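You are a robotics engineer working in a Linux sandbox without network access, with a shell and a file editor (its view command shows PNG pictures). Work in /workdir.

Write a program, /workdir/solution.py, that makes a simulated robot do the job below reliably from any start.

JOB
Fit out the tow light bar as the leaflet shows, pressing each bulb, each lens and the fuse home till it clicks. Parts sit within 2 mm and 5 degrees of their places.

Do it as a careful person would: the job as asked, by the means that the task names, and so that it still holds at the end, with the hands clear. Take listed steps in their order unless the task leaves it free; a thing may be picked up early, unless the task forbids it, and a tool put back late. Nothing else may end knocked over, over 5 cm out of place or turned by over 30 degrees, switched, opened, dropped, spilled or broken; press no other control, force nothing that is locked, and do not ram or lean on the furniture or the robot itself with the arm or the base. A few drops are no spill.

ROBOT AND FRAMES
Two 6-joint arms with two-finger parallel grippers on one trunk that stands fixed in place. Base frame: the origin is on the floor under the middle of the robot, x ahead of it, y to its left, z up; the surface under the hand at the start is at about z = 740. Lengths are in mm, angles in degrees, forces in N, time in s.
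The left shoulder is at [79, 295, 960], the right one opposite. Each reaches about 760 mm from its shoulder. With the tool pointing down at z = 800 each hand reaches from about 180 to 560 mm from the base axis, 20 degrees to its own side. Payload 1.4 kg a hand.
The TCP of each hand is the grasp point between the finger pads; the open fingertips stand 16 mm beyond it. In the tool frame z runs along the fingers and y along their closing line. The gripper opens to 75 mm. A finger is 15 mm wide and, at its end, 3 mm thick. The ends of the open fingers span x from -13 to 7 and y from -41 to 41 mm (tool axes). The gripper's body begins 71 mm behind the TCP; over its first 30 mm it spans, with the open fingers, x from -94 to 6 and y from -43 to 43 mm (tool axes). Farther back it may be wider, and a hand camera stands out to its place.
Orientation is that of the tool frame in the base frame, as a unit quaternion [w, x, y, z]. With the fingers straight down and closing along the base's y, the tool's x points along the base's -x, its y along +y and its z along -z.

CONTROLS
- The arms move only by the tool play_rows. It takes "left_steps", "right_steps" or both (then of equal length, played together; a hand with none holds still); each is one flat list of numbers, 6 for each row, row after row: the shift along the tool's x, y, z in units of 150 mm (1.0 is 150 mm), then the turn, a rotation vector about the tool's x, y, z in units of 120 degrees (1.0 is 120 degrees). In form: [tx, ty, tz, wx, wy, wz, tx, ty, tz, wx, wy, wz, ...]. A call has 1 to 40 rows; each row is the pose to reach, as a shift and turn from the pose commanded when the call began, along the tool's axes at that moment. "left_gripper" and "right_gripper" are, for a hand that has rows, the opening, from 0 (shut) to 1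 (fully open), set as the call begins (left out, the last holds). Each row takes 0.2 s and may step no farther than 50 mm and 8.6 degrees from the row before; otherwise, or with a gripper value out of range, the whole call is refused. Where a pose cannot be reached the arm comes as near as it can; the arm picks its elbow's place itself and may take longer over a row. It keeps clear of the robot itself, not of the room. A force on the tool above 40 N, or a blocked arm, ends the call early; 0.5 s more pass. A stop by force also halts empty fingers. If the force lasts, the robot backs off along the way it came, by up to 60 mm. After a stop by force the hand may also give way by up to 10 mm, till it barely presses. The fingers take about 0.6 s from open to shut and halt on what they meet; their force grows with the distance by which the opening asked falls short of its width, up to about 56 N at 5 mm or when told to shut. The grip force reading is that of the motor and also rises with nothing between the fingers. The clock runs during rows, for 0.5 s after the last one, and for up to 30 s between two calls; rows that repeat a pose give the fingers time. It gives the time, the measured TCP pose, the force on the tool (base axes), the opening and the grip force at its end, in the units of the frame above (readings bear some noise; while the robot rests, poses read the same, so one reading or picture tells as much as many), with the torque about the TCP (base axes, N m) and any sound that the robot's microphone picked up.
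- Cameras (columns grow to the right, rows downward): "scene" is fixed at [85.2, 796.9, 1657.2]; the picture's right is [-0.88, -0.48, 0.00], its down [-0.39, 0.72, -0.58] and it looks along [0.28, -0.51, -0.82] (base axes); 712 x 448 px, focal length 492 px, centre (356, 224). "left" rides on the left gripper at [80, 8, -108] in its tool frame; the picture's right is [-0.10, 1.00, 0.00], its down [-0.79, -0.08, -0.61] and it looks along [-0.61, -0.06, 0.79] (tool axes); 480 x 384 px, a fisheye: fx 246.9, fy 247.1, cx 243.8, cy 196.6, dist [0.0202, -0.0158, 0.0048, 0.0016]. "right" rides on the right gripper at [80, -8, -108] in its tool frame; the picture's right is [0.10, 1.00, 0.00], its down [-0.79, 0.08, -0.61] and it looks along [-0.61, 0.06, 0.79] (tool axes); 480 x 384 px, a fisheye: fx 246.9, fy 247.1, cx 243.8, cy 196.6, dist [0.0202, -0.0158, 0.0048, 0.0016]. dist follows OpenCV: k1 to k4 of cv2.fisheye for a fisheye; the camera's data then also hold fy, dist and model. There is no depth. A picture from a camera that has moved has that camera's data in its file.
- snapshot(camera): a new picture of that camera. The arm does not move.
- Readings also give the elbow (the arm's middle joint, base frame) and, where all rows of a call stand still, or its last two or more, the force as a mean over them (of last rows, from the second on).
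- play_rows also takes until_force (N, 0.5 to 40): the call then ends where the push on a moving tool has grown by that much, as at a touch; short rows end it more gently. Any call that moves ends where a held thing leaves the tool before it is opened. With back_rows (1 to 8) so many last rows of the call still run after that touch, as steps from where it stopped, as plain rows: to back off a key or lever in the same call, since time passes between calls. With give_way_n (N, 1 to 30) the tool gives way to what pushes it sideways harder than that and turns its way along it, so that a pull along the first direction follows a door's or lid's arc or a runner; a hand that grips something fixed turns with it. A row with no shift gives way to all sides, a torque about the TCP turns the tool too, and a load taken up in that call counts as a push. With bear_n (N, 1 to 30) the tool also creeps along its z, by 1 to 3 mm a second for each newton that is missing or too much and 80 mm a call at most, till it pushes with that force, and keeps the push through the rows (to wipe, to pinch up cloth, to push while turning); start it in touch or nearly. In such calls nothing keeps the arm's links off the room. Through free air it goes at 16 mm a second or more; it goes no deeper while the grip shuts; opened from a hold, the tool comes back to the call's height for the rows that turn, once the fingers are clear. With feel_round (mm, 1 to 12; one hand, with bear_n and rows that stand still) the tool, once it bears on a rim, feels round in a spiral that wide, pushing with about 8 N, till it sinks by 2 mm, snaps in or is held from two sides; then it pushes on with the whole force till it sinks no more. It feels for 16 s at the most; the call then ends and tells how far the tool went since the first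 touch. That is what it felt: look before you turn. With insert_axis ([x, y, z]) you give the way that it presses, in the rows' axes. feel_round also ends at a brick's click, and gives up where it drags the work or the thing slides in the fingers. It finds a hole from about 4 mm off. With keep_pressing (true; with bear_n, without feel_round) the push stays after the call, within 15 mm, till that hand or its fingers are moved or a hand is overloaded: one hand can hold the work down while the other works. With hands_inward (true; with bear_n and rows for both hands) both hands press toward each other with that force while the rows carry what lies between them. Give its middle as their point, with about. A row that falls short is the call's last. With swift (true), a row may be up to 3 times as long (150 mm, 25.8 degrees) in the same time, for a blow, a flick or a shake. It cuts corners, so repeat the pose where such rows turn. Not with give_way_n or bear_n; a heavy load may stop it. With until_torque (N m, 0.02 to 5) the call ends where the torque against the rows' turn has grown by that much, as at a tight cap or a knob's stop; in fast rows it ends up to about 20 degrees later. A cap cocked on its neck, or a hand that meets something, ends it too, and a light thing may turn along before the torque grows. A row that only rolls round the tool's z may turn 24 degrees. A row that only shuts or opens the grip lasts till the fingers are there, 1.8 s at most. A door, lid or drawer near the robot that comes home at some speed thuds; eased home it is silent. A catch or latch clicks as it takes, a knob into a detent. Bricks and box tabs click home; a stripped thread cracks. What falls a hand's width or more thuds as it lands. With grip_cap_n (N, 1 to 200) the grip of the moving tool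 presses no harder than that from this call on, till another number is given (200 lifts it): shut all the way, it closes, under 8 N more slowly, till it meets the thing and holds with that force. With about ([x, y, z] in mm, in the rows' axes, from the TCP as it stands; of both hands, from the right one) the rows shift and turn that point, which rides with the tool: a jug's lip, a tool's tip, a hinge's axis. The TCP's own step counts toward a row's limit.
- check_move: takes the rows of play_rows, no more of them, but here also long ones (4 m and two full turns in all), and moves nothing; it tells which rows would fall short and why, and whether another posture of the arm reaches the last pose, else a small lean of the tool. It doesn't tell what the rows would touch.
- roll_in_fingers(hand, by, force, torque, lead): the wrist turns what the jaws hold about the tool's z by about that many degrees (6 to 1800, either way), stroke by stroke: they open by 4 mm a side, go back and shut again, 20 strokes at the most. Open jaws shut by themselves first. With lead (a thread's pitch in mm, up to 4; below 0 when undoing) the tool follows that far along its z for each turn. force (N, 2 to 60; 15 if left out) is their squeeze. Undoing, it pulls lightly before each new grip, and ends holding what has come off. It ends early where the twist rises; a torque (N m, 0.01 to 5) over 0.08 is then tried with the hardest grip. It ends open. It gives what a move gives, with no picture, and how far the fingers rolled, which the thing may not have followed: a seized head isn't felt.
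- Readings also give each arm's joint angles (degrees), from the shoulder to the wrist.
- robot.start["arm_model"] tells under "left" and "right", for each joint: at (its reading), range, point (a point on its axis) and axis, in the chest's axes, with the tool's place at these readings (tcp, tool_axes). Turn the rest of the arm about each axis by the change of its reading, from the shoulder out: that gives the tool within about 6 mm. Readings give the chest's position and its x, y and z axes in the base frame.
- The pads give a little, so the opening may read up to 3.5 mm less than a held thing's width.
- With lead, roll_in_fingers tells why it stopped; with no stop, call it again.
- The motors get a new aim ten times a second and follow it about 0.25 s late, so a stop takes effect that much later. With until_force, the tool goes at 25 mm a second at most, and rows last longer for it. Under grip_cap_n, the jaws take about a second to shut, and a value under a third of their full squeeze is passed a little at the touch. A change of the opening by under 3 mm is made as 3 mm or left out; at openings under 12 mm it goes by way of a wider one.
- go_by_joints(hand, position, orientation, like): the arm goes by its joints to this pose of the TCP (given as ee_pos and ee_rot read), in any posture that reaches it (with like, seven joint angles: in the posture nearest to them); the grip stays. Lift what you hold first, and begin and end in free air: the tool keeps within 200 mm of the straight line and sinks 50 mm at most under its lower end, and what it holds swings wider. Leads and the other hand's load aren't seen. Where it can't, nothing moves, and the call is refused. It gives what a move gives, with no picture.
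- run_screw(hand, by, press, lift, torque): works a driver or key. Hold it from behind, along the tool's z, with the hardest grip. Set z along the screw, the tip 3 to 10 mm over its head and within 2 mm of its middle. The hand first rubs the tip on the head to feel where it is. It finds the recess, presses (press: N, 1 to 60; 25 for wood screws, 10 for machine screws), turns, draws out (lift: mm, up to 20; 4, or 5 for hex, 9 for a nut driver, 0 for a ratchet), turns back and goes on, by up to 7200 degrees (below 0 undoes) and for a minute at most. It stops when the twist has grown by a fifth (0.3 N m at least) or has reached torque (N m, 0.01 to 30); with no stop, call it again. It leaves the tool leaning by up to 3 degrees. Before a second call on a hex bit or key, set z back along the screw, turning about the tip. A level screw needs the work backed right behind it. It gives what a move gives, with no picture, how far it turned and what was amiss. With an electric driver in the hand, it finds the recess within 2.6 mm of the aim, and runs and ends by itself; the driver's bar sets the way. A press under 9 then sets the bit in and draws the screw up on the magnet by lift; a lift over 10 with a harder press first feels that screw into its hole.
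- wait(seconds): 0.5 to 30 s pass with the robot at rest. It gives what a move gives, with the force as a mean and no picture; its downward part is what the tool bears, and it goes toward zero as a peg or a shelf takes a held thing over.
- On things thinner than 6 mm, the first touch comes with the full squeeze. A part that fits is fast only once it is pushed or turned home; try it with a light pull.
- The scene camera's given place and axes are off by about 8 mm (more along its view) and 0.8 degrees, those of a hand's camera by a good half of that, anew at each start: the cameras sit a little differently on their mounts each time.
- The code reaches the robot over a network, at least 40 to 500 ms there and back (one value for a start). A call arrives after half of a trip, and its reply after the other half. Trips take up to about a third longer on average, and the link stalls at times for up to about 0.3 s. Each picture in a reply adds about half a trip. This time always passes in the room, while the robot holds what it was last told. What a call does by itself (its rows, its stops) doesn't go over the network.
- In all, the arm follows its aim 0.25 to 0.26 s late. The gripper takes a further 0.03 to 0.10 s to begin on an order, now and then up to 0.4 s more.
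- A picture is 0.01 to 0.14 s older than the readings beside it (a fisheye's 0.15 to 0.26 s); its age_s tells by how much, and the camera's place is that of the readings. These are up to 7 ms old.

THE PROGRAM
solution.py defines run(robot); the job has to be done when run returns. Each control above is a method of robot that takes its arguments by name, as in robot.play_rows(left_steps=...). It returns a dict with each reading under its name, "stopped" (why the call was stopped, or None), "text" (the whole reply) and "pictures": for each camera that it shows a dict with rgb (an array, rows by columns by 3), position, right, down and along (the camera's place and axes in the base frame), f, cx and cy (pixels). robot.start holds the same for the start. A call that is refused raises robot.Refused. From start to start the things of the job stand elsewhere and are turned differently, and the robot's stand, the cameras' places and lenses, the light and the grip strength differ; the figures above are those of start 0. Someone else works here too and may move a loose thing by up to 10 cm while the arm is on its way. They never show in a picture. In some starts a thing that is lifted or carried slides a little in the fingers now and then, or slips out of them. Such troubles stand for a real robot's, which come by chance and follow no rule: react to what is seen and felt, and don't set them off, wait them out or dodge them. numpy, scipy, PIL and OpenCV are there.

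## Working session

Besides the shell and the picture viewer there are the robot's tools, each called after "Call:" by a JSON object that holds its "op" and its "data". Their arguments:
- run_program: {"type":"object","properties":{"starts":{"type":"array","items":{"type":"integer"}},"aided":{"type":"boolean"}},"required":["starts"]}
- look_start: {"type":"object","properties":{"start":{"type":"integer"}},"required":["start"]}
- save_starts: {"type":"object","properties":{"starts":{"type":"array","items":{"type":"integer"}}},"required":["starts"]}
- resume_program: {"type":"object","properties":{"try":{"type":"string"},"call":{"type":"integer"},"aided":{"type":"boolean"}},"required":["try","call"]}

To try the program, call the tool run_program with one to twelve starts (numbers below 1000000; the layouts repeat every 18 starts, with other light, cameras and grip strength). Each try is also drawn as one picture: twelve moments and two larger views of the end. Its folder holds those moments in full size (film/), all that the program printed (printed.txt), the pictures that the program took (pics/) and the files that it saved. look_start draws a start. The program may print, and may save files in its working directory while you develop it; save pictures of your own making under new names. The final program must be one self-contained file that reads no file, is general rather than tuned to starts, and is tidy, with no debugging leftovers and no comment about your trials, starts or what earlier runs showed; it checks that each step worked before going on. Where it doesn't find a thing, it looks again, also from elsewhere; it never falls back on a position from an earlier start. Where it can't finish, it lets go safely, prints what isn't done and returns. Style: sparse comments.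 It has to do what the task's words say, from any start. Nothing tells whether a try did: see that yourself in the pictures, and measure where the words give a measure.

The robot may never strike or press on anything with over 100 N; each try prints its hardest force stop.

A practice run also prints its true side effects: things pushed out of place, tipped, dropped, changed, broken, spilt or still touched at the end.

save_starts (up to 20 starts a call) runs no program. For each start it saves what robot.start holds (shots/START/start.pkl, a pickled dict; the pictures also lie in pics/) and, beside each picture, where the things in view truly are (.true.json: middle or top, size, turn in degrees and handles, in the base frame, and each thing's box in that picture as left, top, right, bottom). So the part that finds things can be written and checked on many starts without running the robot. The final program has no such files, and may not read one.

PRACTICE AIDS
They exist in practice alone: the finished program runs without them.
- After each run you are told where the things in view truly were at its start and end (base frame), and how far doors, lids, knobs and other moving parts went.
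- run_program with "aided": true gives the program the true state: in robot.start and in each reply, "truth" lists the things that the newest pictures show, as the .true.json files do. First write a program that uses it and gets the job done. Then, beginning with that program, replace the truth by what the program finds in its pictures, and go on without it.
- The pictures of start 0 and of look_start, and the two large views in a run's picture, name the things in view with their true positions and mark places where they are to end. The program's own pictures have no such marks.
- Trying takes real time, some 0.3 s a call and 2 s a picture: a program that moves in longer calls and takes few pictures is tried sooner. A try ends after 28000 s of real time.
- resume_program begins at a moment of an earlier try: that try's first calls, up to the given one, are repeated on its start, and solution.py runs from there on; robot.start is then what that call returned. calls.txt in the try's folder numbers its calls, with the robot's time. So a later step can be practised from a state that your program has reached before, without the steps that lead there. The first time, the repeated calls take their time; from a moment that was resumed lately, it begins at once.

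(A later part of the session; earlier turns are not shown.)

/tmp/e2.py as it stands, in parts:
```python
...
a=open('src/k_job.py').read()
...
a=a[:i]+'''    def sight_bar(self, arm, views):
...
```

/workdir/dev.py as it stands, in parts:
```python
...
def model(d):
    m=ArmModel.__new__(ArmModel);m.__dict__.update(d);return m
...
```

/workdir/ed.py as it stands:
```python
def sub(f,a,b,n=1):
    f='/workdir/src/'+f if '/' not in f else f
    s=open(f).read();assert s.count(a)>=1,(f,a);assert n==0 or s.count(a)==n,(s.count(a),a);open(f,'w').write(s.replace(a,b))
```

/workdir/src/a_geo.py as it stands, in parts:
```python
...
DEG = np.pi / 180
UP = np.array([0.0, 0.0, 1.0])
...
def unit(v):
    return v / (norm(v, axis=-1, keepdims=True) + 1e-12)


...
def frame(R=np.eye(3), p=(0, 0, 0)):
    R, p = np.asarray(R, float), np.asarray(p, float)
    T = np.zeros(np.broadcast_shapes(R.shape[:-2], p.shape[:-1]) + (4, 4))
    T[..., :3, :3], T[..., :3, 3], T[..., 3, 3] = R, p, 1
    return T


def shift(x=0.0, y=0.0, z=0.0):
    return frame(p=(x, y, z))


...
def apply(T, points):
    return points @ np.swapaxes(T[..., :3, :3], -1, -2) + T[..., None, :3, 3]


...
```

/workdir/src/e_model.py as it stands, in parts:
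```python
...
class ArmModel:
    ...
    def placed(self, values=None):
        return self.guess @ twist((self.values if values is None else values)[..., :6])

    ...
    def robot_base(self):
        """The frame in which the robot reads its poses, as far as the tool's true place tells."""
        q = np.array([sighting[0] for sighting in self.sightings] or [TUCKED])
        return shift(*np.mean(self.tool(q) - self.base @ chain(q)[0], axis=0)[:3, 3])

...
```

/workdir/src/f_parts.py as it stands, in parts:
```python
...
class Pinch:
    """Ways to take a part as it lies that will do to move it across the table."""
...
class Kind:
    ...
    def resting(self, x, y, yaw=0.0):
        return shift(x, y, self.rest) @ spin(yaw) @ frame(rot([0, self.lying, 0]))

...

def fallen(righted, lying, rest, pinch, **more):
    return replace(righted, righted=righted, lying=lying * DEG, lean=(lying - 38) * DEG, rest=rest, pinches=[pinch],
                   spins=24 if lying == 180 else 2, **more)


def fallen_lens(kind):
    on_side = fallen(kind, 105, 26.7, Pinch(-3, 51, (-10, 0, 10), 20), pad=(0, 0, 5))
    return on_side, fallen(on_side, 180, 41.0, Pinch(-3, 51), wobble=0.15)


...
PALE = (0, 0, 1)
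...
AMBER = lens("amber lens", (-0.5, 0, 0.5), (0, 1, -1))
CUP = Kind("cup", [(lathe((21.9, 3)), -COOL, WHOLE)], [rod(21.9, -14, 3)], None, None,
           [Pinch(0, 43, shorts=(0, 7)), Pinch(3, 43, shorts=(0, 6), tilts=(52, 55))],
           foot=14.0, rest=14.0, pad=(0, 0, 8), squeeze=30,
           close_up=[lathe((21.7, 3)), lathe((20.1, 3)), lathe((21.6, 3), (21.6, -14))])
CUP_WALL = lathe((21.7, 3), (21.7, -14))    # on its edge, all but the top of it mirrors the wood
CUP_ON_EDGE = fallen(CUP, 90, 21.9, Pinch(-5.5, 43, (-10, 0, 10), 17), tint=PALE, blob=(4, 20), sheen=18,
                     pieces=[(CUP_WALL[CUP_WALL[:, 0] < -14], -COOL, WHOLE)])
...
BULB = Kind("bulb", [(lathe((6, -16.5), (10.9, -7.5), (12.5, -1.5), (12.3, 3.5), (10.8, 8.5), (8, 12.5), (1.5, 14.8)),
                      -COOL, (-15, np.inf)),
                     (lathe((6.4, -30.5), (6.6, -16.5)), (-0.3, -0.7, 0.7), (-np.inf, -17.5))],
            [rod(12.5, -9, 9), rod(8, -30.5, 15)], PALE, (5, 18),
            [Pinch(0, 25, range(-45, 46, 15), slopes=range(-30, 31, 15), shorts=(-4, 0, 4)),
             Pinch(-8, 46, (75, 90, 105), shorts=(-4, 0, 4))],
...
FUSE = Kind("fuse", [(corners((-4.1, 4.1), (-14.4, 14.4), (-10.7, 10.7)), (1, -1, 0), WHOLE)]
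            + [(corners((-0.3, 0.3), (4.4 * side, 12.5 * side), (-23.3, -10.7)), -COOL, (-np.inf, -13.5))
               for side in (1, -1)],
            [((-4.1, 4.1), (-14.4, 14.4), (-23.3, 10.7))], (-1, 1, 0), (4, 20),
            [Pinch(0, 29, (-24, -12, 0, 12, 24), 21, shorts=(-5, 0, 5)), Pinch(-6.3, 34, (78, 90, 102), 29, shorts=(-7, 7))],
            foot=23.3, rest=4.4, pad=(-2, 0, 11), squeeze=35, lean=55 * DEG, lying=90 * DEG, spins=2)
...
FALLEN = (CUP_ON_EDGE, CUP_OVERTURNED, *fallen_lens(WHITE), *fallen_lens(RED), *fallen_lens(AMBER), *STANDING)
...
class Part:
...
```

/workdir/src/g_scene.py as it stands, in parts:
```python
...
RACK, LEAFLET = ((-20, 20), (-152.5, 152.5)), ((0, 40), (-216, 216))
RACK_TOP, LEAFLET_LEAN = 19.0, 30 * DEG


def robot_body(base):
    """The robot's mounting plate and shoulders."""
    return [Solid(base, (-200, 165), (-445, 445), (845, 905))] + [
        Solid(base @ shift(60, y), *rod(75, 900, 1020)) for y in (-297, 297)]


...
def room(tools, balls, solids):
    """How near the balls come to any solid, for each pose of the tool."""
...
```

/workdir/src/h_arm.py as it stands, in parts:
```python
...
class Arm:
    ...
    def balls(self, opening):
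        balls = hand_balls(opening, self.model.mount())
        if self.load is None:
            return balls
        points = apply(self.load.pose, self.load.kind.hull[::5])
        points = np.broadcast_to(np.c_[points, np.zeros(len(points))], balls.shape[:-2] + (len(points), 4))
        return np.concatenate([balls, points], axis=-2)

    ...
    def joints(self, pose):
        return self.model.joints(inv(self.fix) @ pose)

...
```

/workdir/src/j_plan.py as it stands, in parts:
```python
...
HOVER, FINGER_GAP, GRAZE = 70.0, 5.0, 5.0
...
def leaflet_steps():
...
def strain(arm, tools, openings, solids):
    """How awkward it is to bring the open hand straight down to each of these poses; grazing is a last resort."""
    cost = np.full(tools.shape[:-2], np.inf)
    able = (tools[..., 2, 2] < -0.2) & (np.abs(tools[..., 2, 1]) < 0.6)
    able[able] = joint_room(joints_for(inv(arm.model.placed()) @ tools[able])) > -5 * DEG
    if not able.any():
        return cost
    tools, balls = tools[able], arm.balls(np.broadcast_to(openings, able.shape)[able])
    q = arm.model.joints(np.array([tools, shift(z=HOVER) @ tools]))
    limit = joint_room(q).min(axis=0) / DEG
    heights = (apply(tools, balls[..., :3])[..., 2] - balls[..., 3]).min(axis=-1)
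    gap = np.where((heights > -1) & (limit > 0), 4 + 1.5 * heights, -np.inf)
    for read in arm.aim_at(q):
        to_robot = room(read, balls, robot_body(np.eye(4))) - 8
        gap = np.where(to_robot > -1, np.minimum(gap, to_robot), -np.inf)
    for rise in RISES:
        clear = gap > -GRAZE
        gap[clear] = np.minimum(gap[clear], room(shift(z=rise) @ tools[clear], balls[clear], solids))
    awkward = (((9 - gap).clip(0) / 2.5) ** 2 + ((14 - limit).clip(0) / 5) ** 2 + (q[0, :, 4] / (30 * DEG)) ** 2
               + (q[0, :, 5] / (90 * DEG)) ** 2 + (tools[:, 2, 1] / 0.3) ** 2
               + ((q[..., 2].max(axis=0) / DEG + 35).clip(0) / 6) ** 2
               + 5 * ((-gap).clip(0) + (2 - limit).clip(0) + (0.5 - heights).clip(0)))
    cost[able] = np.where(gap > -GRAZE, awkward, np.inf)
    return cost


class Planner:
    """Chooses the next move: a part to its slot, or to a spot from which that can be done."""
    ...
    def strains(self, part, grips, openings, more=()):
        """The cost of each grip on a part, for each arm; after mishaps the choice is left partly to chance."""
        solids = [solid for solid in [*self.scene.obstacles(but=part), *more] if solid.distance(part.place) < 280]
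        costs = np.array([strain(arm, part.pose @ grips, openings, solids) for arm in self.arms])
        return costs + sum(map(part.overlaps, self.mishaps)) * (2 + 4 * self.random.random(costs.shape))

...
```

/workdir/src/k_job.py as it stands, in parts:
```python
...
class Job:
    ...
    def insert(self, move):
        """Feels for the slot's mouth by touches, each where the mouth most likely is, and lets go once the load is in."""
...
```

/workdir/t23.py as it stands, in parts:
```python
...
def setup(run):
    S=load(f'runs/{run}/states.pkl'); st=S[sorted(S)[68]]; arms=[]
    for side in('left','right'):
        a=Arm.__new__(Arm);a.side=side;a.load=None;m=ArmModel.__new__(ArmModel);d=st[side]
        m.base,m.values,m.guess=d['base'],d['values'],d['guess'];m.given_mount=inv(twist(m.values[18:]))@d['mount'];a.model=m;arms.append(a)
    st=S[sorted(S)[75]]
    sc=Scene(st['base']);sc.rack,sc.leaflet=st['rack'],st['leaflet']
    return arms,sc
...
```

View /tmp/s511.png

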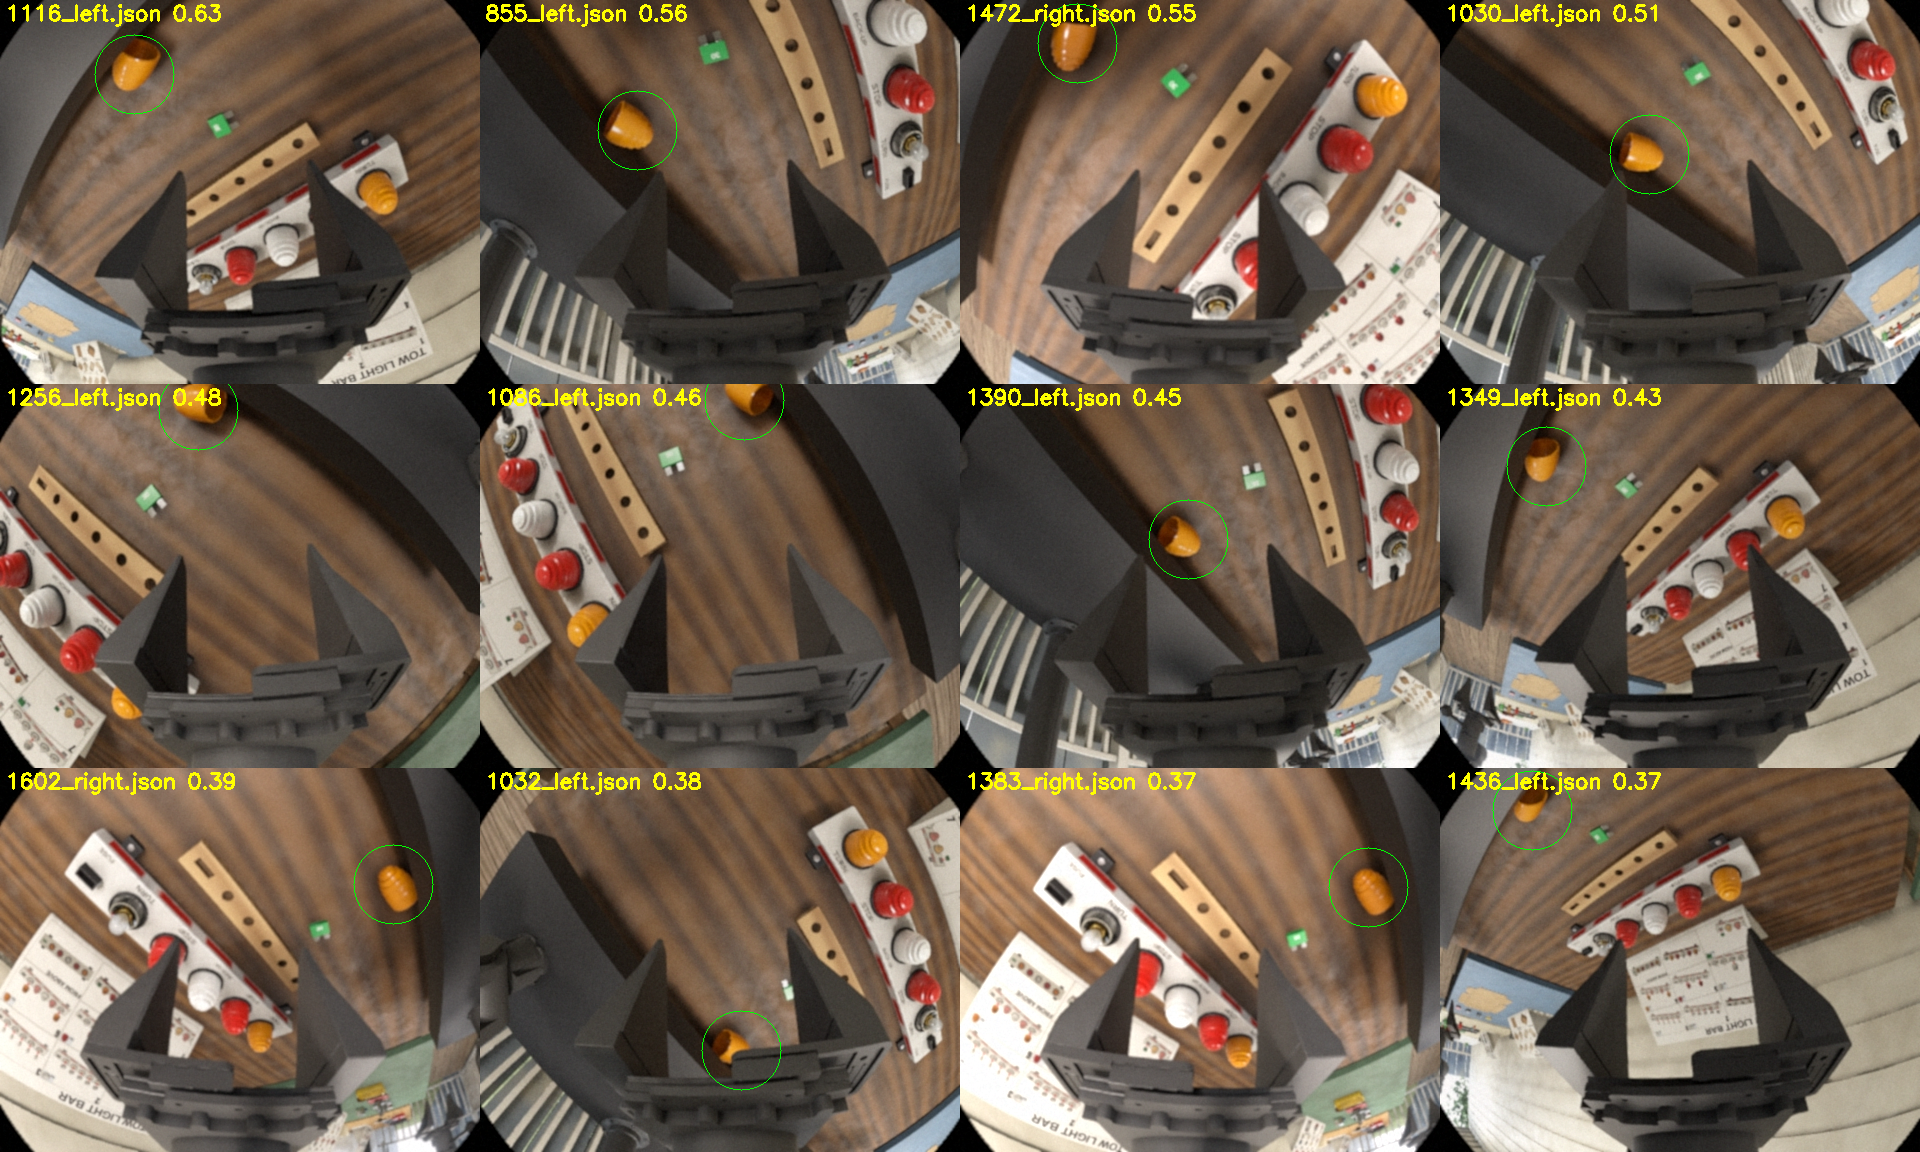

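```bash
cd /workdir; cat > t24.py <<'E'
from dev import *
exec(open('t23.py').read().split('for run in')[0].split('from dev import *')[1])
run=sys.argv[1]
arms,sc=setup(run);pl=Planner(arms,sc,np.random.default_rng(0));slots=leaflet_steps()[4][:1]
print(sc.robot_base[:3,3], sc.rack[:3,3])
side=[k for k in FALLEN if k.upright is AMBER][0]
for name,kind in (('side',side),('upright',AMBER)):
  grips,_,openings,rough=pl.rough[kind]
  for bx,by in ((120,0),(140,0),(160,0),(179,-6),(200,0),(220,0),(169,99),(160,200),(160,300),(160,400)):
    x,y,_=apply(sc.robot_base,np.array([[bx,by,0.]]))[0]
    row=[]
    for yaw in range(0,360,30) if kind.sideways else [0]:
        p=Part(kind,kind.resting(x,y,yaw*DEG));sc.loose=[p]
        row.append((pl.strains(p,grips,openings)+rough).min())
    print(name,bx,by,np.array(row).round(0))
E
ls runs/036_start414; python t24.py 036_start414; cat src/d_hand.py | head -80; grep -n "JOINT_LOW\|JOINT_HIGH" src/e_model.py | head
```

```text
calls.pkl
calls.txt
film
film.png
log.txt
notes.pkl
pics
printed.txt
solution.py
states.pkl
[-559.66 -186.93 -744.35] [-117.  -24.    0.]
side 120 0 [inf inf inf inf inf inf inf inf inf inf inf inf]
side 140 0 [inf inf inf inf inf inf inf inf inf inf inf inf]
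side 160 0 [inf inf inf inf inf inf inf inf inf inf inf inf]
side 179 -6 [inf inf inf inf inf inf inf inf inf inf inf inf]
side 200 0 [ 1. 11. inf inf inf  2.  1.  3. inf inf inf  4.]
side 220 0 [ 1.  1.  2. inf  2.  2.  1.  1.  2. inf  2.  2.]
side 169 99 [inf inf inf inf inf inf inf inf inf inf inf inf]
side 160 200 [inf inf inf inf inf inf inf inf inf inf inf inf]
side 160 300 [inf inf inf inf inf inf inf inf inf inf inf inf]
side 160 400 [inf inf inf inf inf inf inf inf inf inf inf inf]
upright 120 0 [inf]
upright 140 0 [inf]
upright 160 0 [inf]
upright 179 -6 [12.]
upright 200 0 [1.]
upright 220 0 [1.]
upright 169 99 [inf]
upright 160 200 [inf]
upright 160 300 [inf]
upright 160 400 [inf]


# ---------------------------------------------------------------- the hand

FULL_OPENING = 75.0
FINGER_FRONT = 6.0
# Sections of a finger in tool axes: z, x of the back edge, inner and outer face beyond the half opening.
FINGER = np.array([[12.5, -5, 0, 2.7], [1.5, -14, -0.2, 4.6], [-13.5, -29, 0.8, 7.2], [-31.5, -48, 2.6, 14.6],
                   [-47.5, -75, 3.7, 21.4], [-55, -94, 4.2, 24], [-72, -94, 4.5, 24]])
FINGERTIP = FINGER[0, 0]
SIGHT = frame(rot([0, -35 * DEG, 0]))   # its z runs from the camera to the fingertips


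def finger_outline(opening):
    rows = []
    for side in (1, -1):
        line = [(back, side * (opening / 2 + inner), z) for z, back, inner, _ in FINGER[3::-1]]
        line.append((FINGER_FRONT, side * opening / 2, FINGERTIP))
        line += [(FINGER_FRONT, side * (opening / 2 + outer), z) for z, _, _, outer in FINGER[:5]]
        line = line[::-side]
        rows += [straight(a, b, 5, (1, 0, 0)) for a, b in zip(line, line[1:])]
    return np.vstack(rows)


def cover_hand(view, tool, opening):
    for side in (1, -1):
        sections = [corners((back, FINGER_FRONT), side * (opening / 2 + np.array([inner, outer])), (z,))
                    for z, back, inner, outer in FINGER]
        for a, b in zip(sections, sections[1:]):
            view.cover(np.vstack([a, b]), tool, 2)
    view.cover(corners((-94, 8), np.linspace(-43, 43, 5), (-64, -110)), tool, 3)


def finger_points():
    """Points on the shut fingers, and the side that each opens to."""
    rows = []
    for z in (12.5, 7, 1.5, -6, -13.5, -22, -31.5, -37, -42, -47.5, -55, -72):
        back, inner, outer = (np.interp(-z, -FINGER[:, 0], FINGER[:, k]) for k in (1, 2, 3))
        for x, side in itertools.product(np.linspace(back, FINGER_FRONT, 3 + int(-back / 18)), (1, -1)):
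            rows += [(x, side * y, z, side) for y in (inner, outer)]
    return np.array(rows)


FINGER_POINTS = finger_points()


def hand_balls(opening, mount):
    """Balls (x, y, z, radius) that stand for the fingers, the body and the camera."""
    camera = mount[:3, 3] - 11 * mount[:3, 2]
    body = [(x, y, -82, 15) for x in (-80, -56, -32, -8) for y in (-29, 0, 29)]
    body += [(-44, 0, -115, 32), (-44, 0, -145, 32), (-80, 0, -105, 22), (-44, 0, -185, 65), (*camera, 17)]
    body += [(*(camera + share * ((-14, 0, -135) - camera)), 10) for share in (0.25, 0.5, 0.75)]
    spread = np.outer(np.r_[FINGER_POINTS[:, 3], np.zeros(len(body))], (0, 0.5, 0, 0))
    return np.vstack([FINGER_POINTS * (1, 1, 1, 0), body]) + np.multiply.outer(opening, spread)
```

```bash
cd /workdir; cat src/e_model.py; sed -n 1,200p src/a_geo.py | grep -n "def \|^[A-Z]" 
```

```text
# ------------------------------------------------------------- calibration

def read_pose(reading, side):
    w, x, y, z = reading[side + "_ee_rot"]
    return frame(Rotation.from_quat([x, y, z, w]).as_matrix(), reading[side + "_ee_pos"])


def gravity_torques(pose, points, axes):
    centres = [(points[..., 1, :] + points[..., 2, :]) / 2, (points[..., 2, :] + points[..., 3, :]) / 2,
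               points[..., 4, :], pose[..., :3, 3] - 110 * pose[..., :3, 2] - 40 * pose[..., :3, 0]]
    torques = 0
    for centre, mass, joints in zip(centres, (1.2, 1.0, 0.4, 0.8), (2, 3, 4, 6)):
        moment = np.cross(centre[..., None, :] - points, -0.00981 * mass * UP)
        torques = torques + dot(axes, moment) * (np.arange(6) < joints)
    return torques


class ArmModel:
    """Where tool and camera truly are for given joint readings, learnt from sightings of the bar."""

    # Twist of the base, joint offsets, sag per N m, twist of the camera's mount about the TCP.
    SIGMA = np.r_[200, 400, 10, 0.015, 0.015, 0.15, 0, [0.04] * 5, 0, 0.002, 0.002, 0.005, 0.005, 0,
                  0.4, 0.4, 0.5, 0.008, 0.008, 0.008]
    PLAY = 0.12 * DEG

    def __init__(self, start, side):
        joints = np.array(start["arm_model"][side]["point"]) + start["chest position"]
        self.base = shift(joints[0, 0], joints[0, 1], joints[1, 2])
        picture = start["pictures"][side]
        axes = Rotation.from_matrix(np.c_[picture["right"], picture["down"], picture["along"]]).as_matrix()
        self.given_mount = inv(read_pose(start, side)) @ frame(axes, picture["position"])
        self.mount_known = False
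        self.guess = shift(-550, 0, -TABLE_Z) @ self.base
        self.values = np.zeros(len(self.SIGMA))
        self.sightings = []

    def placed(self, values=None):
        return self.guess @ twist((self.values if values is None else values)[..., :6])

    def mount(self, values=None):
        return twist((self.values if values is None else values)[..., 18:]) @ self.given_mount

    def errors(self, q, values=None):
        values = self.values if values is None else values
        return values[..., 6:12] + values[..., 12:18] * gravity_torques(*chain(q))

    def tool(self, q, values=None):
        return self.placed(values) @ chain(q + self.errors(q, values))[0]

    def joints(self, pose):
        """The joint readings at which the tool truly has this pose."""
        true = joints_for(inv(self.placed()) @ pose)
        return true - self.errors(true - self.errors(true))

    def jacobian(self, q, point):
        base = self.placed()
        local = jacobian(q + self.errors(q), (inv(base) @ np.r_[point, 1])[:3])
        return np.kron(np.eye(2), base[:3, :3]) @ local

    def robot_base(self):
        """The frame in which the robot reads its poses, as far as the tool's true place tells."""
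        q = np.array([sighting[0] for sighting in self.sightings] or [TUCKED])
        return shift(*np.mean(self.tool(q) - self.base @ chain(q)[0], axis=0)[:3, 3])

    def learn_mount(self, picture, opening):
        view, outline = View(picture, self.given_mount), finger_outline(opening)
        sigma = [4, 4, 4, 0.008, 0.008, 0.008]
        fits = [Fit([view], shift(*guess), lambda _, pose: seen_from(view.eye(pose), outline), sigma,
                    (8, 5, 3, 2, 1.5, 1.5), 5) for guess in corners((-4, 4), (-4, 4), (-4, 4))]
        best = max(fits, key=lambda fit: fit.hits)
        if best.share > 0.45:
            self.given_mount, self.mount_known = inv(best.pose) @ self.given_mount, True

    def learn(self, q, camera, information):
        play = self.jacobian(q, np.zeros(3)) * self.PLAY
        noise = 4 * inv(information + 1e-6 * np.eye(6)) + play @ play.T + np.diag([0.1] * 3 + [1e-6] * 3)
        self.sightings.append((q, inv(camera), np.linalg.cholesky(inv(noise)).T))
        qs, seen, whiten = (np.array(column) for column in zip(*self.sightings))
        probes = np.vstack([0 * self.SIGMA, np.diag(self.SIGMA * 1e-4)])
        for _ in range(4):
            values = (self.values + probes)[:, None]
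            gap = untwist(self.tool(qs, values) @ self.mount(values) @ seen)
            misfit = np.einsum("nij,knj->kni", whiten, gap)
            misfit /= np.sqrt(1 + np.sum(misfit[0] ** 2, axis=1, keepdims=True) / 40)
            slope = (misfit[1:] - misfit[0]).reshape(len(self.SIGMA), -1) * 1e4
            drift = self.values / np.maximum(self.SIGMA, 1e-9)
            step = np.linalg.solve(slope @ slope.T + np.eye(len(slope)), -slope @ misfit[0].ravel() - drift)
            self.values = self.values + step * self.SIGMA
3:Lengths are in mm. Things are placed in the bar's frame: origin on the table
16:DEG = np.pi / 180
17:UP = np.array([0.0, 0.0, 1.0])
18:TABLE_Z = 740.0
23:def unit(v):
27:def dot(a, b):
31:def wrap(angle):
35:def rot(vector):
40:def frame(R=np.eye(3), p=(0, 0, 0)):
47:def shift(x=0.0, y=0.0, z=0.0):
51:def spin(angle):
55:def twist(x):
59:def untwist(T):
64:def apply(T, points):
68:def tool_axes(heading, tilt):
77:def circle(radius, n, z=0.0):
82:def corners(xs, ys, zs):
88:SHOULDER, UPPER_ARM, FOREARM, WRIST, TOOL_X, TOOL_Z = 20.0, 264.0, 252.25, 74.0, 44.0, 166.3
89:JOINT_LOW = np.array([-140, -25, -158, -99, -84, -115]) * DEG
90:JOINT_HIGH = np.array([140, 170, -12, 71, 84, 115]) * DEG
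91:JOINT_STIFFNESS = np.array([80, 80, 80, 10, 10, 10]) * 1000.0
94:def chain(q):
114:def joints_for(T):
134:def joint_room(q):
138:def jacobian(q, point):
143:TUCKED = joints_for(frame(tool_axes(0.0, 10 * DEG), (300, 0, 10)))
146:def tucked(swivel):
```

```bash
cd /workdir; cat > /tmp/e1.py <<'E'
import sys; sys.path.insert(0,'/workdir')
from ed import sub
sub('h_arm.py','''    def joints(self, pose):
        return self.model.joints(inv(self.fix) @ pose)
''','''    def joints(self, pose):
        return self.model.joints(inv(self.fix) @ pose)

    def backed(self, tools, distance):
        """Poses on the way out from these: straight up or, beside the robot's plate, back along the fingers."""
        ahead = (self.model.base @ inv(self.model.placed()) @ tools)[..., :1, 3] - PLATE_EDGE
        share = np.clip((50 - ahead) / 15, 0, 1)
        return frame(p=distance * unit((1 - share) * UP - share * tools[..., :3, 2])) @ tools
''')
sub('g_scene.py','''RACK_TOP, LEAFLET_LEAN = 19.0, 30 * DEG
''','''RACK_TOP, LEAFLET_LEAN, PLATE_EDGE = 19.0, 30 * DEG, 165.0
''')
sub('g_scene.py','(-200, 165)','(-200, PLATE_EDGE)')
sub('j_plan.py','np.array([tools, shift(z=HOVER) @ tools])','np.array([tools, arm.backed(tools, HOVER)])')
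sub('j_plan.py','room(shift(z=rise) @ tools[clear], balls[clear], solids)','room(arm.backed(tools[clear], rise), balls[clear], solids)')
E
python /tmp/e1.py; sed -n 40,75p src/a_geo.py; cat > t24.py <<'E'
from dev import *
exec(open('t23.py').read().split('for run in')[0].split('from dev import *')[1])
run=sys.argv[1]
arms,sc=setup(run);pl=Planner(arms,sc,np.random.default_rng(0));slots=leaflet_steps()[4][:1]
print(sc.robot_base[:3,3], sc.rack[:3,3], [(a.model.base@inv(a.model.placed()))[:3,3] for a in arms])
side,over=[k for k in FALLEN if k.upright is AMBER]
K=dict(side=side,over=over,lens=AMBER,cup=CUP,cupedge=CUP_ON_EDGE,bulb=BULB,fuse=FUSE)
for name in sys.argv[2:]:
  kind=K[name]
  grips,_,openings,rough=pl.rough[kind]
  print(name,len(grips))
  for bx,by in ((160,0),(170,0),(179,-6),(190,0),(200,0),(210,0),(169,99),(180,200),(180,300),(180,400)):
    x,y,_=apply(sc.robot_base,np.array([[bx,by,0.]]))[0]
    row=[]
    for yaw in range(0,360,30) if kind.sideways else [0]:
        p=Part(kind,kind.resting(x,y,yaw*DEG));sc.loose=[p]
        row.append((pl.strains(p,grips,openings)+rough).min())
    print(' ',bx,by,np.array(row).round(0))
E
python t24.py 036_start414 side lens cup cupedge bulb fuse
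```

```text
def frame(R=np.eye(3), p=(0, 0, 0)):
    R, p = np.asarray(R, float), np.asarray(p, float)
    T = np.zeros(np.broadcast_shapes(R.shape[:-2], p.shape[:-1]) + (4, 4))
    T[..., :3, :3], T[..., :3, 3], T[..., 3, 3] = R, p, 1
    return T


def shift(x=0.0, y=0.0, z=0.0):
    return frame(p=(x, y, z))


def spin(angle):
    return frame(rot(np.multiply.outer(angle, UP)))


def twist(x):
    return frame(rot(x[..., 3:]), x[..., :3])


def untwist(T):
    turn = Rotation.from_matrix(T[..., :3, :3].reshape(-1, 3, 3)).as_rotvec()
    return np.concatenate([T[..., :3, 3], turn.reshape(T.shape[:-2] + (3,))], axis=-1)


def apply(T, points):
    return points @ np.swapaxes(T[..., :3, :3], -1, -2) + T[..., None, :3, 3]


def tool_axes(heading, tilt):
    """Fingers leaning from straight down toward the heading, closing level."""
    heading, tilt = np.broadcast_arrays(heading, tilt)
    ahead = np.stack([np.cos(heading), np.sin(heading), 0 * heading], -1)
    z = ahead * np.sin(tilt)[..., None] - UP * np.cos(tilt)[..., None]
    y = np.cross(UP, ahead)
    return np.stack([np.cross(y, z), y, z], -1)

[-559.66 -186.93 -744.35] [-117.  -24.    0.] [array([553.54, 189.6 , 742.8 ]), array([552.51, 191.65, 743.56])]
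side 78
  160 0 [inf inf inf inf inf inf inf inf inf inf inf inf]
  170 0 [11. 15. inf inf inf inf  3.  5. inf inf inf inf]
  179 -6 [ 2.  2. 14. inf inf  7.  2.  2.  9. inf inf inf]
  190 0 [ 3.  2.  5. inf  8.  2.  2.  2.  4. inf 14.  2.]
  200 0 [ 1.  2.  3. inf  3.  2.  1.  2.  3. inf  3.  2.]
  210 0 [ 1.  2.  3. inf  2.  2.  1.  2.  2. inf  3.  2.]
  169 99 [14. inf inf inf inf  9.  3.  9. inf inf inf 18.]
  180 200 [ 0.  2. inf inf  2.  1.  0.  1. 11. inf  4.  1.]
  180 300 [ 0.  2. inf inf  1.  0.  0.  0. 12. inf  5.  0.]
  180 400 [ 0.  3. inf inf  3.  1.  0.  1. 14. inf  7.  1.]
lens 624
  160 0 [inf]
  170 0 [5.]
  179 -6 [4.]
  190 0 [4.]
  200 0 [1.]
  210 0 [1.]
  169 99 [5.]
  180 200 [2.]
  180 300 [2.]
  180 400 [2.]
cup 720
  160 0 [inf]
  170 0 [inf]
  179 -6 [inf]
  190 0 [6.]
  200 0 [1.]
  210 0 [1.]
  169 99 [inf]
  180 200 [inf]
  180 300 [inf]
  180 400 [inf]
cupedge 78
  160 0 [inf inf inf inf inf inf 14. inf inf inf inf inf]
  170 0 [16. inf inf inf inf inf  3.  3. inf inf inf inf]
  179 -6 [ 3.  3. 24. inf inf  3.  3.  3.  8. inf inf inf]
  190 0 [ 3.  3.  4. inf  5.  3.  1.  2.  4. inf 18.  3.]
  200 0 [ 1.  2.  3. inf  4.  2.  1.  2.  3. inf  4.  3.]
  210 0 [ 1.  2.  3. inf  2.  2.  1.  1.  2. inf  3.  2.]
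  169 99 [inf inf inf inf inf  9.  2.  4. inf inf inf inf]
  180 200 [ 1.  3. inf inf  2.  2.  1.  1.  8. inf  6.  1.]
  180 300 [ 1.  3. inf inf  1.  1.  1.  1.  8. inf  7.  1.]
  180 400 [ 1.  4. inf inf  2.  1.  1.  2. 10. inf  8.  1.]
bulb 2964
  160 0 [21. 19. 19. 21. 20. 20. 21. 19. 19. 21. 20. 20.]
  170 0 [14. 12. 12. 14. 18. 18. 14. 12. 12. 14. 18. 18.]
  179 -6 [10.  8.  8. 10. 11. 11. 10.  8.  8. 10. 11. 11.]
  190 0 [4. 4. 3. 4. 4. 3. 4. 4. 3. 4. 4. 3.]
  200 0 [2. 2. 2. 2. 2. 2. 2. 2. 2. 2. 2. 2.]
  210 0 [2. 2. 2. 2. 2. 2. 2. 2. 2. 2. 2. 2.]
  169 99 [12. 11. 11. 13. 11. 11. 12. 11. 11. 13. 11. 11.]
  180 200 [5. 8. 6. 5. 3. 3. 5. 8. 6. 5. 3. 3.]
  180 300 [6. 6. 5. 6. 4. 4. 6. 6. 5. 6. 4. 4.]
  180 400 [7. 5. 4. 5. 5. 5. 7. 5. 4. 5. 5. 5.]
fuse 546
  160 0 [inf inf inf inf inf inf inf inf inf inf inf inf]
  170 0 [inf inf inf inf inf inf inf inf inf inf inf inf]
  179 -6 [inf inf inf 21. 17. inf inf inf inf 21. inf inf]
  190 0 [3. 4. 9. 6. 6. 6. 3. 4. 9. 6. 8. 6.]
  200 0 [2. 2. 3. 6. 6. 3. 2. 2. 3. 6. 6. 3.]
  210 0 [2. 2. 3. 5. 3. 2. 2. 2. 3. 5. 3. 2.]
  169 99 [inf inf inf inf inf inf inf inf inf inf inf inf]
  180 200 [inf inf inf 20. 17. inf inf 10. 10. 20. inf inf]
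  180 300 [inf inf inf 25. 20. inf inf 12. 12. inf inf inf]
  180 400 [inf inf inf inf 22. inf inf 13. 13. inf inf inf]
```

```bash
cd /workdir; cat > /tmp/e2.py <<'E'
import sys; sys.path.insert(0,'/workdir')
from ed import sub
sub('f_parts.py','''def fallen(righted, lying, rest, pinch, **more):
    return replace(righted, righted=righted, lying=lying * DEG, lean=(lying - 38) * DEG, rest=rest, pinches=[pinch],
''','''def fallen(righted, lying, rest, *pinches, **more):
    return replace(righted, righted=righted, lying=lying * DEG, lean=(lying - 38) * DEG, rest=rest, pinches=pinches,
''')
sub('f_parts.py','''    on_side = fallen(kind, 105, 26.7, Pinch(-3, 51, (-10, 0, 10), 20), pad=(0, 0, 5))
''','''    on_side = fallen(kind, 105, 26.7, *rolling_pinches(-3, 51, 20), pad=(0, 0, 5))
''')
sub('f_parts.py','''def fallen_lens(kind):
''','''def rolling_pinches(along, width, breadth):
    return [Pinch(along, width, (-10, 0, 10), breadth, slopes) for slopes in ((0,), (-35, -25, 25, 35))]


def fallen_lens(kind):
''')
sub('f_parts.py','Pinch(-5.5, 43, (-10, 0, 10), 17), tint=PALE','*rolling_pinches(-5.5, 43, 17), tint=PALE')
E
python /tmp/e2.py; python t24.py 036_start414 side cupedge over
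```

```text
[-559.66 -186.93 -744.35] [-117.  -24.    0.] [array([553.54, 189.6 , 742.8 ]), array([552.51, 191.65, 743.56])]
side 390
  160 0 [inf inf inf inf inf inf inf inf inf inf inf inf]
  170 0 [11. 15. inf inf inf  7.  3.  5. inf inf inf 15.]
  179 -6 [ 2.  2. 14. inf 13.  6.  2.  2.  9. inf 19.  7.]
  190 0 [ 3.  2.  5. 11.  6.  2.  2.  2.  4. 12.  8.  2.]
  200 0 [1. 2. 3. 8. 3. 2. 1. 2. 3. 8. 3. 2.]
  210 0 [1. 2. 3. 5. 2. 2. 1. 2. 2. 5. 3. 2.]
  169 99 [14. 16. inf inf inf  8.  3.  8. inf inf inf 15.]
  180 200 [ 0.  2. 15. inf  2.  1.  0.  1.  9. inf  4.  1.]
  180 300 [ 0.  2. 14. inf  1.  0.  0.  0.  9. inf  5.  0.]
  180 400 [ 0.  3. 14. inf  3.  1.  0.  1.  9. inf  7.  1.]
cupedge 390
  160 0 [inf inf inf inf inf 13. 14. 10. inf inf inf inf]
  170 0 [16. 10. inf inf 14.  8.  3.  3. 15. inf inf 12.]
  179 -6 [ 3.  3. 11. 19.  8.  3.  3.  3.  8. 19. 10.  8.]
  190 0 [3. 3. 4. 8. 5. 3. 1. 2. 4. 8. 6. 3.]
  200 0 [1. 2. 3. 5. 4. 2. 1. 2. 3. 5. 4. 3.]
  210 0 [1. 2. 3. 5. 2. 2. 1. 1. 2. 5. 3. 2.]
  169 99 [inf  9. inf inf 18.  8.  2.  4. 14. inf inf  8.]
  180 200 [ 1.  3.  7. 25.  2.  2.  1.  1.  7. 26.  6.  1.]
  180 300 [ 1.  3.  7. 24.  1.  1.  1.  1.  6. 24.  7.  1.]
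  180 400 [ 1.  4.  7. 24.  2.  1.  1.  2.  6. 25.  8.  1.]
over 312
  160 0 [3.]
  170 0 [2.]
  179 -6 [2.]
  190 0 [2.]
  200 0 [1.]
  210 0 [1.]
  169 99 [1.]
  180 200 [0.]
  180 300 [0.]
  180 400 [0.]
```

```bash
cd /workdir; python - <<'E'
import cv2,numpy as np
ims=[cv2.resize(cv2.imread(f'runs/037_start511/pics/{n}.png'),None,fx=1.6,fy=1.6,interpolation=cv2.INTER_CUBIC) for n in ('1602_right','855_left')]
ims=[(255*(i/255.)**.6).astype(np.uint8) for i in ims]
cv2.imwrite('/tmp/z.png',np.hstack(ims))
E
grep -n "TROUBLE\|MOVE" runs/035_start407/log.txt | tail -32 | head -20 | cut -c1-160; wc -l runs/035_start407/calls.txt; cat fin.py | head -30
```

```text
240:477 TROUBLE lost the bulb
244:491 TROUBLE bulb 4 is not home
271:553 MOVE bulb [-64.1 -378.4 11.4] right 9.03 [-275.0 120.0 12.5] 4.00
279:575 MOVE bulb [-276.2 119.0 12.0] right 0.67 bulb 1 61.00
300:610 MOVE bulb [69.1 -6.1 12.4] right 11.09 [-195.0 180.0 12.5] 20.00
308:630 MOVE bulb [-199.4 176.5 12.4] right 1.21 bulb 2 57.00
328:669 MOVE white lens [-24.0 -310.2 16.8] right 0.64 white lens 3 16.00
355:716 MOVE red lens [193.8 -300.7 14.7] right 4.42 red lens 2 52.00
365:737 TROUBLE SABOTAGE red lens 2 [-0.6 1.2 109.3]
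366:739 TROUBLE lost the red lens
375:754 MOVE amber lens [1.1 364.6 15.9] left 0.09 amber lens 5 24.00
382:768 TROUBLE SABOTAGE amber lens 5 [-22.2 -47.2 115.7]
383:770 TROUBLE lost the amber lens
389:781 MOVE amber lens [-256.0 -312.6 16.0] right 0.32 amber lens 1 16.00
396:794 TROUBLE right arm: stopped in row 6 (right hand): the held thing left the tool; the commanded pose is now the measured one
397:796 TROUBLE lost the amber lens
402:805 MOVE amber lens [-243.4 -163.6 26.0] right 0.80 [-135.0 400.0 24.3] 54.00
410:825 MOVE amber lens [-138.7 384.0 16.0] left 0.09 amber lens 5 24.00
423:851 TROUBLE the amber lens has turned or slipped in the fingers
431:873 MOVE amber lens [-195.8 183.2 16.5] right 0.04 amber lens 1 20.00
1436 runs/035_start407/calls.txt
"""last known truth of every part per run (aided runs)"""
from tr import *
for r in sorted(glob.glob(f'runs/{sys.argv[1]}_*'),key=lambda r:int(r.split('start')[1])):
    S,L=load(r+'/calls.pkl');ST=load(r+'/states.pkl');B=barframe(ST);last={}
    slots={'cup':[(s,47) for s in SOCKETS],'bulb':[(s,65) for s in SOCKETS],'white lens':[(SOCKETS[2],68)],'red lens':[(SOCKETS[i],68) for i in(1,3)],'amber lens':[(SOCKETS[i],68) for i in(0,4)],'fuse':[(HOLDER,56)]}
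    for n,kw,x in L:
        for t in truths(x,B):
            for i,(s,z) in enumerate(slots[t[0]]):
                if norm(t[1][:2]-s[:2])<20 and t[1][2]>35: last[t[0],i]=(t[1]-(s[0],s[1],z),t[2])
    bad=[(k,i,*((f(last[k,i][0]),last[k,i][1]) if (k,i) in last else ('unseen',))) for k in slots for i in range(len(slots[k])) if (k,i) not in last or np.abs(last[k,i][0]).max()>1.5 or last[k,i][1]>3]
    print(r[9:],'clicks',sum('heard' in x.get('text','') and 'snap' in x['text'] for n,kw,x in L),'off:',bad)
```

View /tmp/z.png

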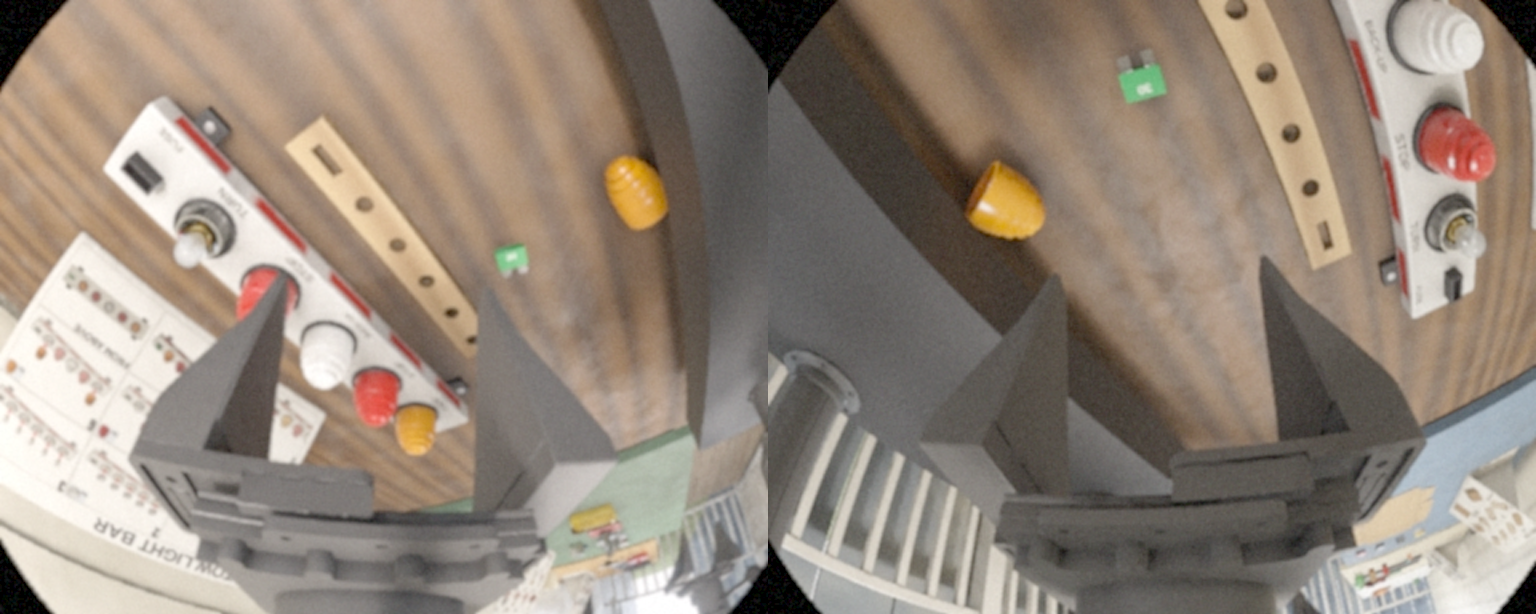

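```bash
cd /workdir; cat > /tmp/e3.py <<'E'
import sys; sys.path.insert(0,'/workdir')
from ed import sub
sub('f_parts.py','''    return [Pinch(along, width, (-10, 0, 10), breadth, slopes) for slopes in ((0,), (-35, -25, 25, 35))]
''','''    return Pinch(along, width, (-10, 0, 10), breadth), Pinch(along, width, (-20, 0, 20), breadth, (-35, -25, 25, 35))
''')
E
python /tmp/e3.py; sed -i 's/range(0,360,30)/range(0,360,15)/' t24.py; python t24.py 036_start414 side cupedge
```

```text
[-559.66 -186.93 -744.35] [-117.  -24.    0.] [array([553.54, 189.6 , 742.8 ]), array([552.51, 191.65, 743.56])]
side 390
  160 0 [inf inf inf inf inf inf inf inf inf inf inf inf inf inf inf inf inf inf inf inf inf inf inf inf]
  170 0 [11. 11. 15. 15. inf inf inf inf inf 10. 11. 12.  3.  4.  5. 11. inf inf inf inf inf 14. 19. 24.]
  179 -6 [ 2.  2.  2.  6. 14. inf inf 22.  9.  7.  6.  4.  2.  2.  2.  3.  9. 28. inf inf 11.  9.  8.  9.]
  190 0 [ 3.  2.  2.  3.  5. 10. 11.  9.  6.  3.  2.  2.  2.  2.  2.  3.  4. 10. 11. 10.  6.  5.  2.  2.]
  200 0 [1. 2. 2. 2. 3. 7. 8. 5. 3. 3. 2. 2. 1. 1. 2. 2. 3. 6. 8. 7. 3. 3. 2. 2.]
  210 0 [1. 1. 2. 2. 3. 5. 5. 4. 2. 2. 2. 1. 1. 1. 2. 2. 2. 5. 5. 5. 3. 2. 2. 1.]
  169 99 [14. 16. 16. 16. inf inf inf inf inf  8.  8.  4.  3.  4.  8.  9. inf inf inf inf inf 13. 15. 14.]
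  180 200 [ 0.  1.  2.  7. 11. 27. inf inf  2.  1.  1.  1.  0.  0.  1.  2.  7. 18. inf inf  4.  1.  1.  0.]
  180 300 [ 0.  0.  2.  7. 10. 26. inf inf  1.  0.  0.  0.  0.  0.  0.  2.  7. 18. inf inf  5.  1.  0.  0.]
  180 400 [ 0.  1.  3.  7. 10. 26. inf inf  3.  1.  1.  0.  0.  1.  1.  3.  7. 18. inf inf  7.  2.  1.  1.]
cupedge 390
  160 0 [inf inf inf inf inf inf inf inf inf 18. 13. 20. 14. 13. 10. 20. inf inf inf inf inf inf inf inf]
  170 0 [16. 15. 10. 18. 20. inf inf 29. 14.  9.  8.  8.  3.  3.  3. 10. 13. inf inf inf 22. 18. 12. 21.]
  179 -6 [ 3.  3.  3.  8. 11. 13. 16. 10.  7.  6.  3.  2.  3.  3.  3.  4.  7. 10. 16. 13. 11.  9.  8.  9.]
  190 0 [3. 3. 3. 4. 4. 7. 8. 7. 5. 3. 3. 2. 1. 1. 2. 3. 4. 7. 8. 7. 6. 6. 3. 2.]
  200 0 [1. 1. 2. 2. 3. 5. 5. 5. 4. 3. 2. 1. 1. 1. 2. 2. 3. 5. 5. 6. 4. 3. 3. 2.]
  210 0 [1. 1. 2. 2. 3. 5. 5. 4. 2. 2. 2. 1. 1. 1. 1. 2. 2. 5. 5. 5. 3. 2. 2. 1.]
  169 99 [inf 32.  9. 17. 27. inf inf inf 13.  9.  8.  3.  2.  2.  4.  8. 13. inf inf inf inf 16.  8. 31.]
  180 200 [ 1.  1.  3.  7.  8.  9. 16.  9.  2.  2.  2.  1.  1.  1.  1.  2.  5.  8. 16. 12.  6.  2.  1.  1.]
  180 300 [ 1.  1.  3.  7.  7.  9. 14.  8.  1.  1.  1.  1.  1.  1.  1.  1.  5.  7. 14. 11.  7.  2.  1.  1.]
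  180 400 [ 1.  2.  4.  7.  7.  9. 15.  8.  2.  1.  1.  1.  1.  1.  2.  2.  5.  8. 16. 12.  7.  3.  1.  1.]
```

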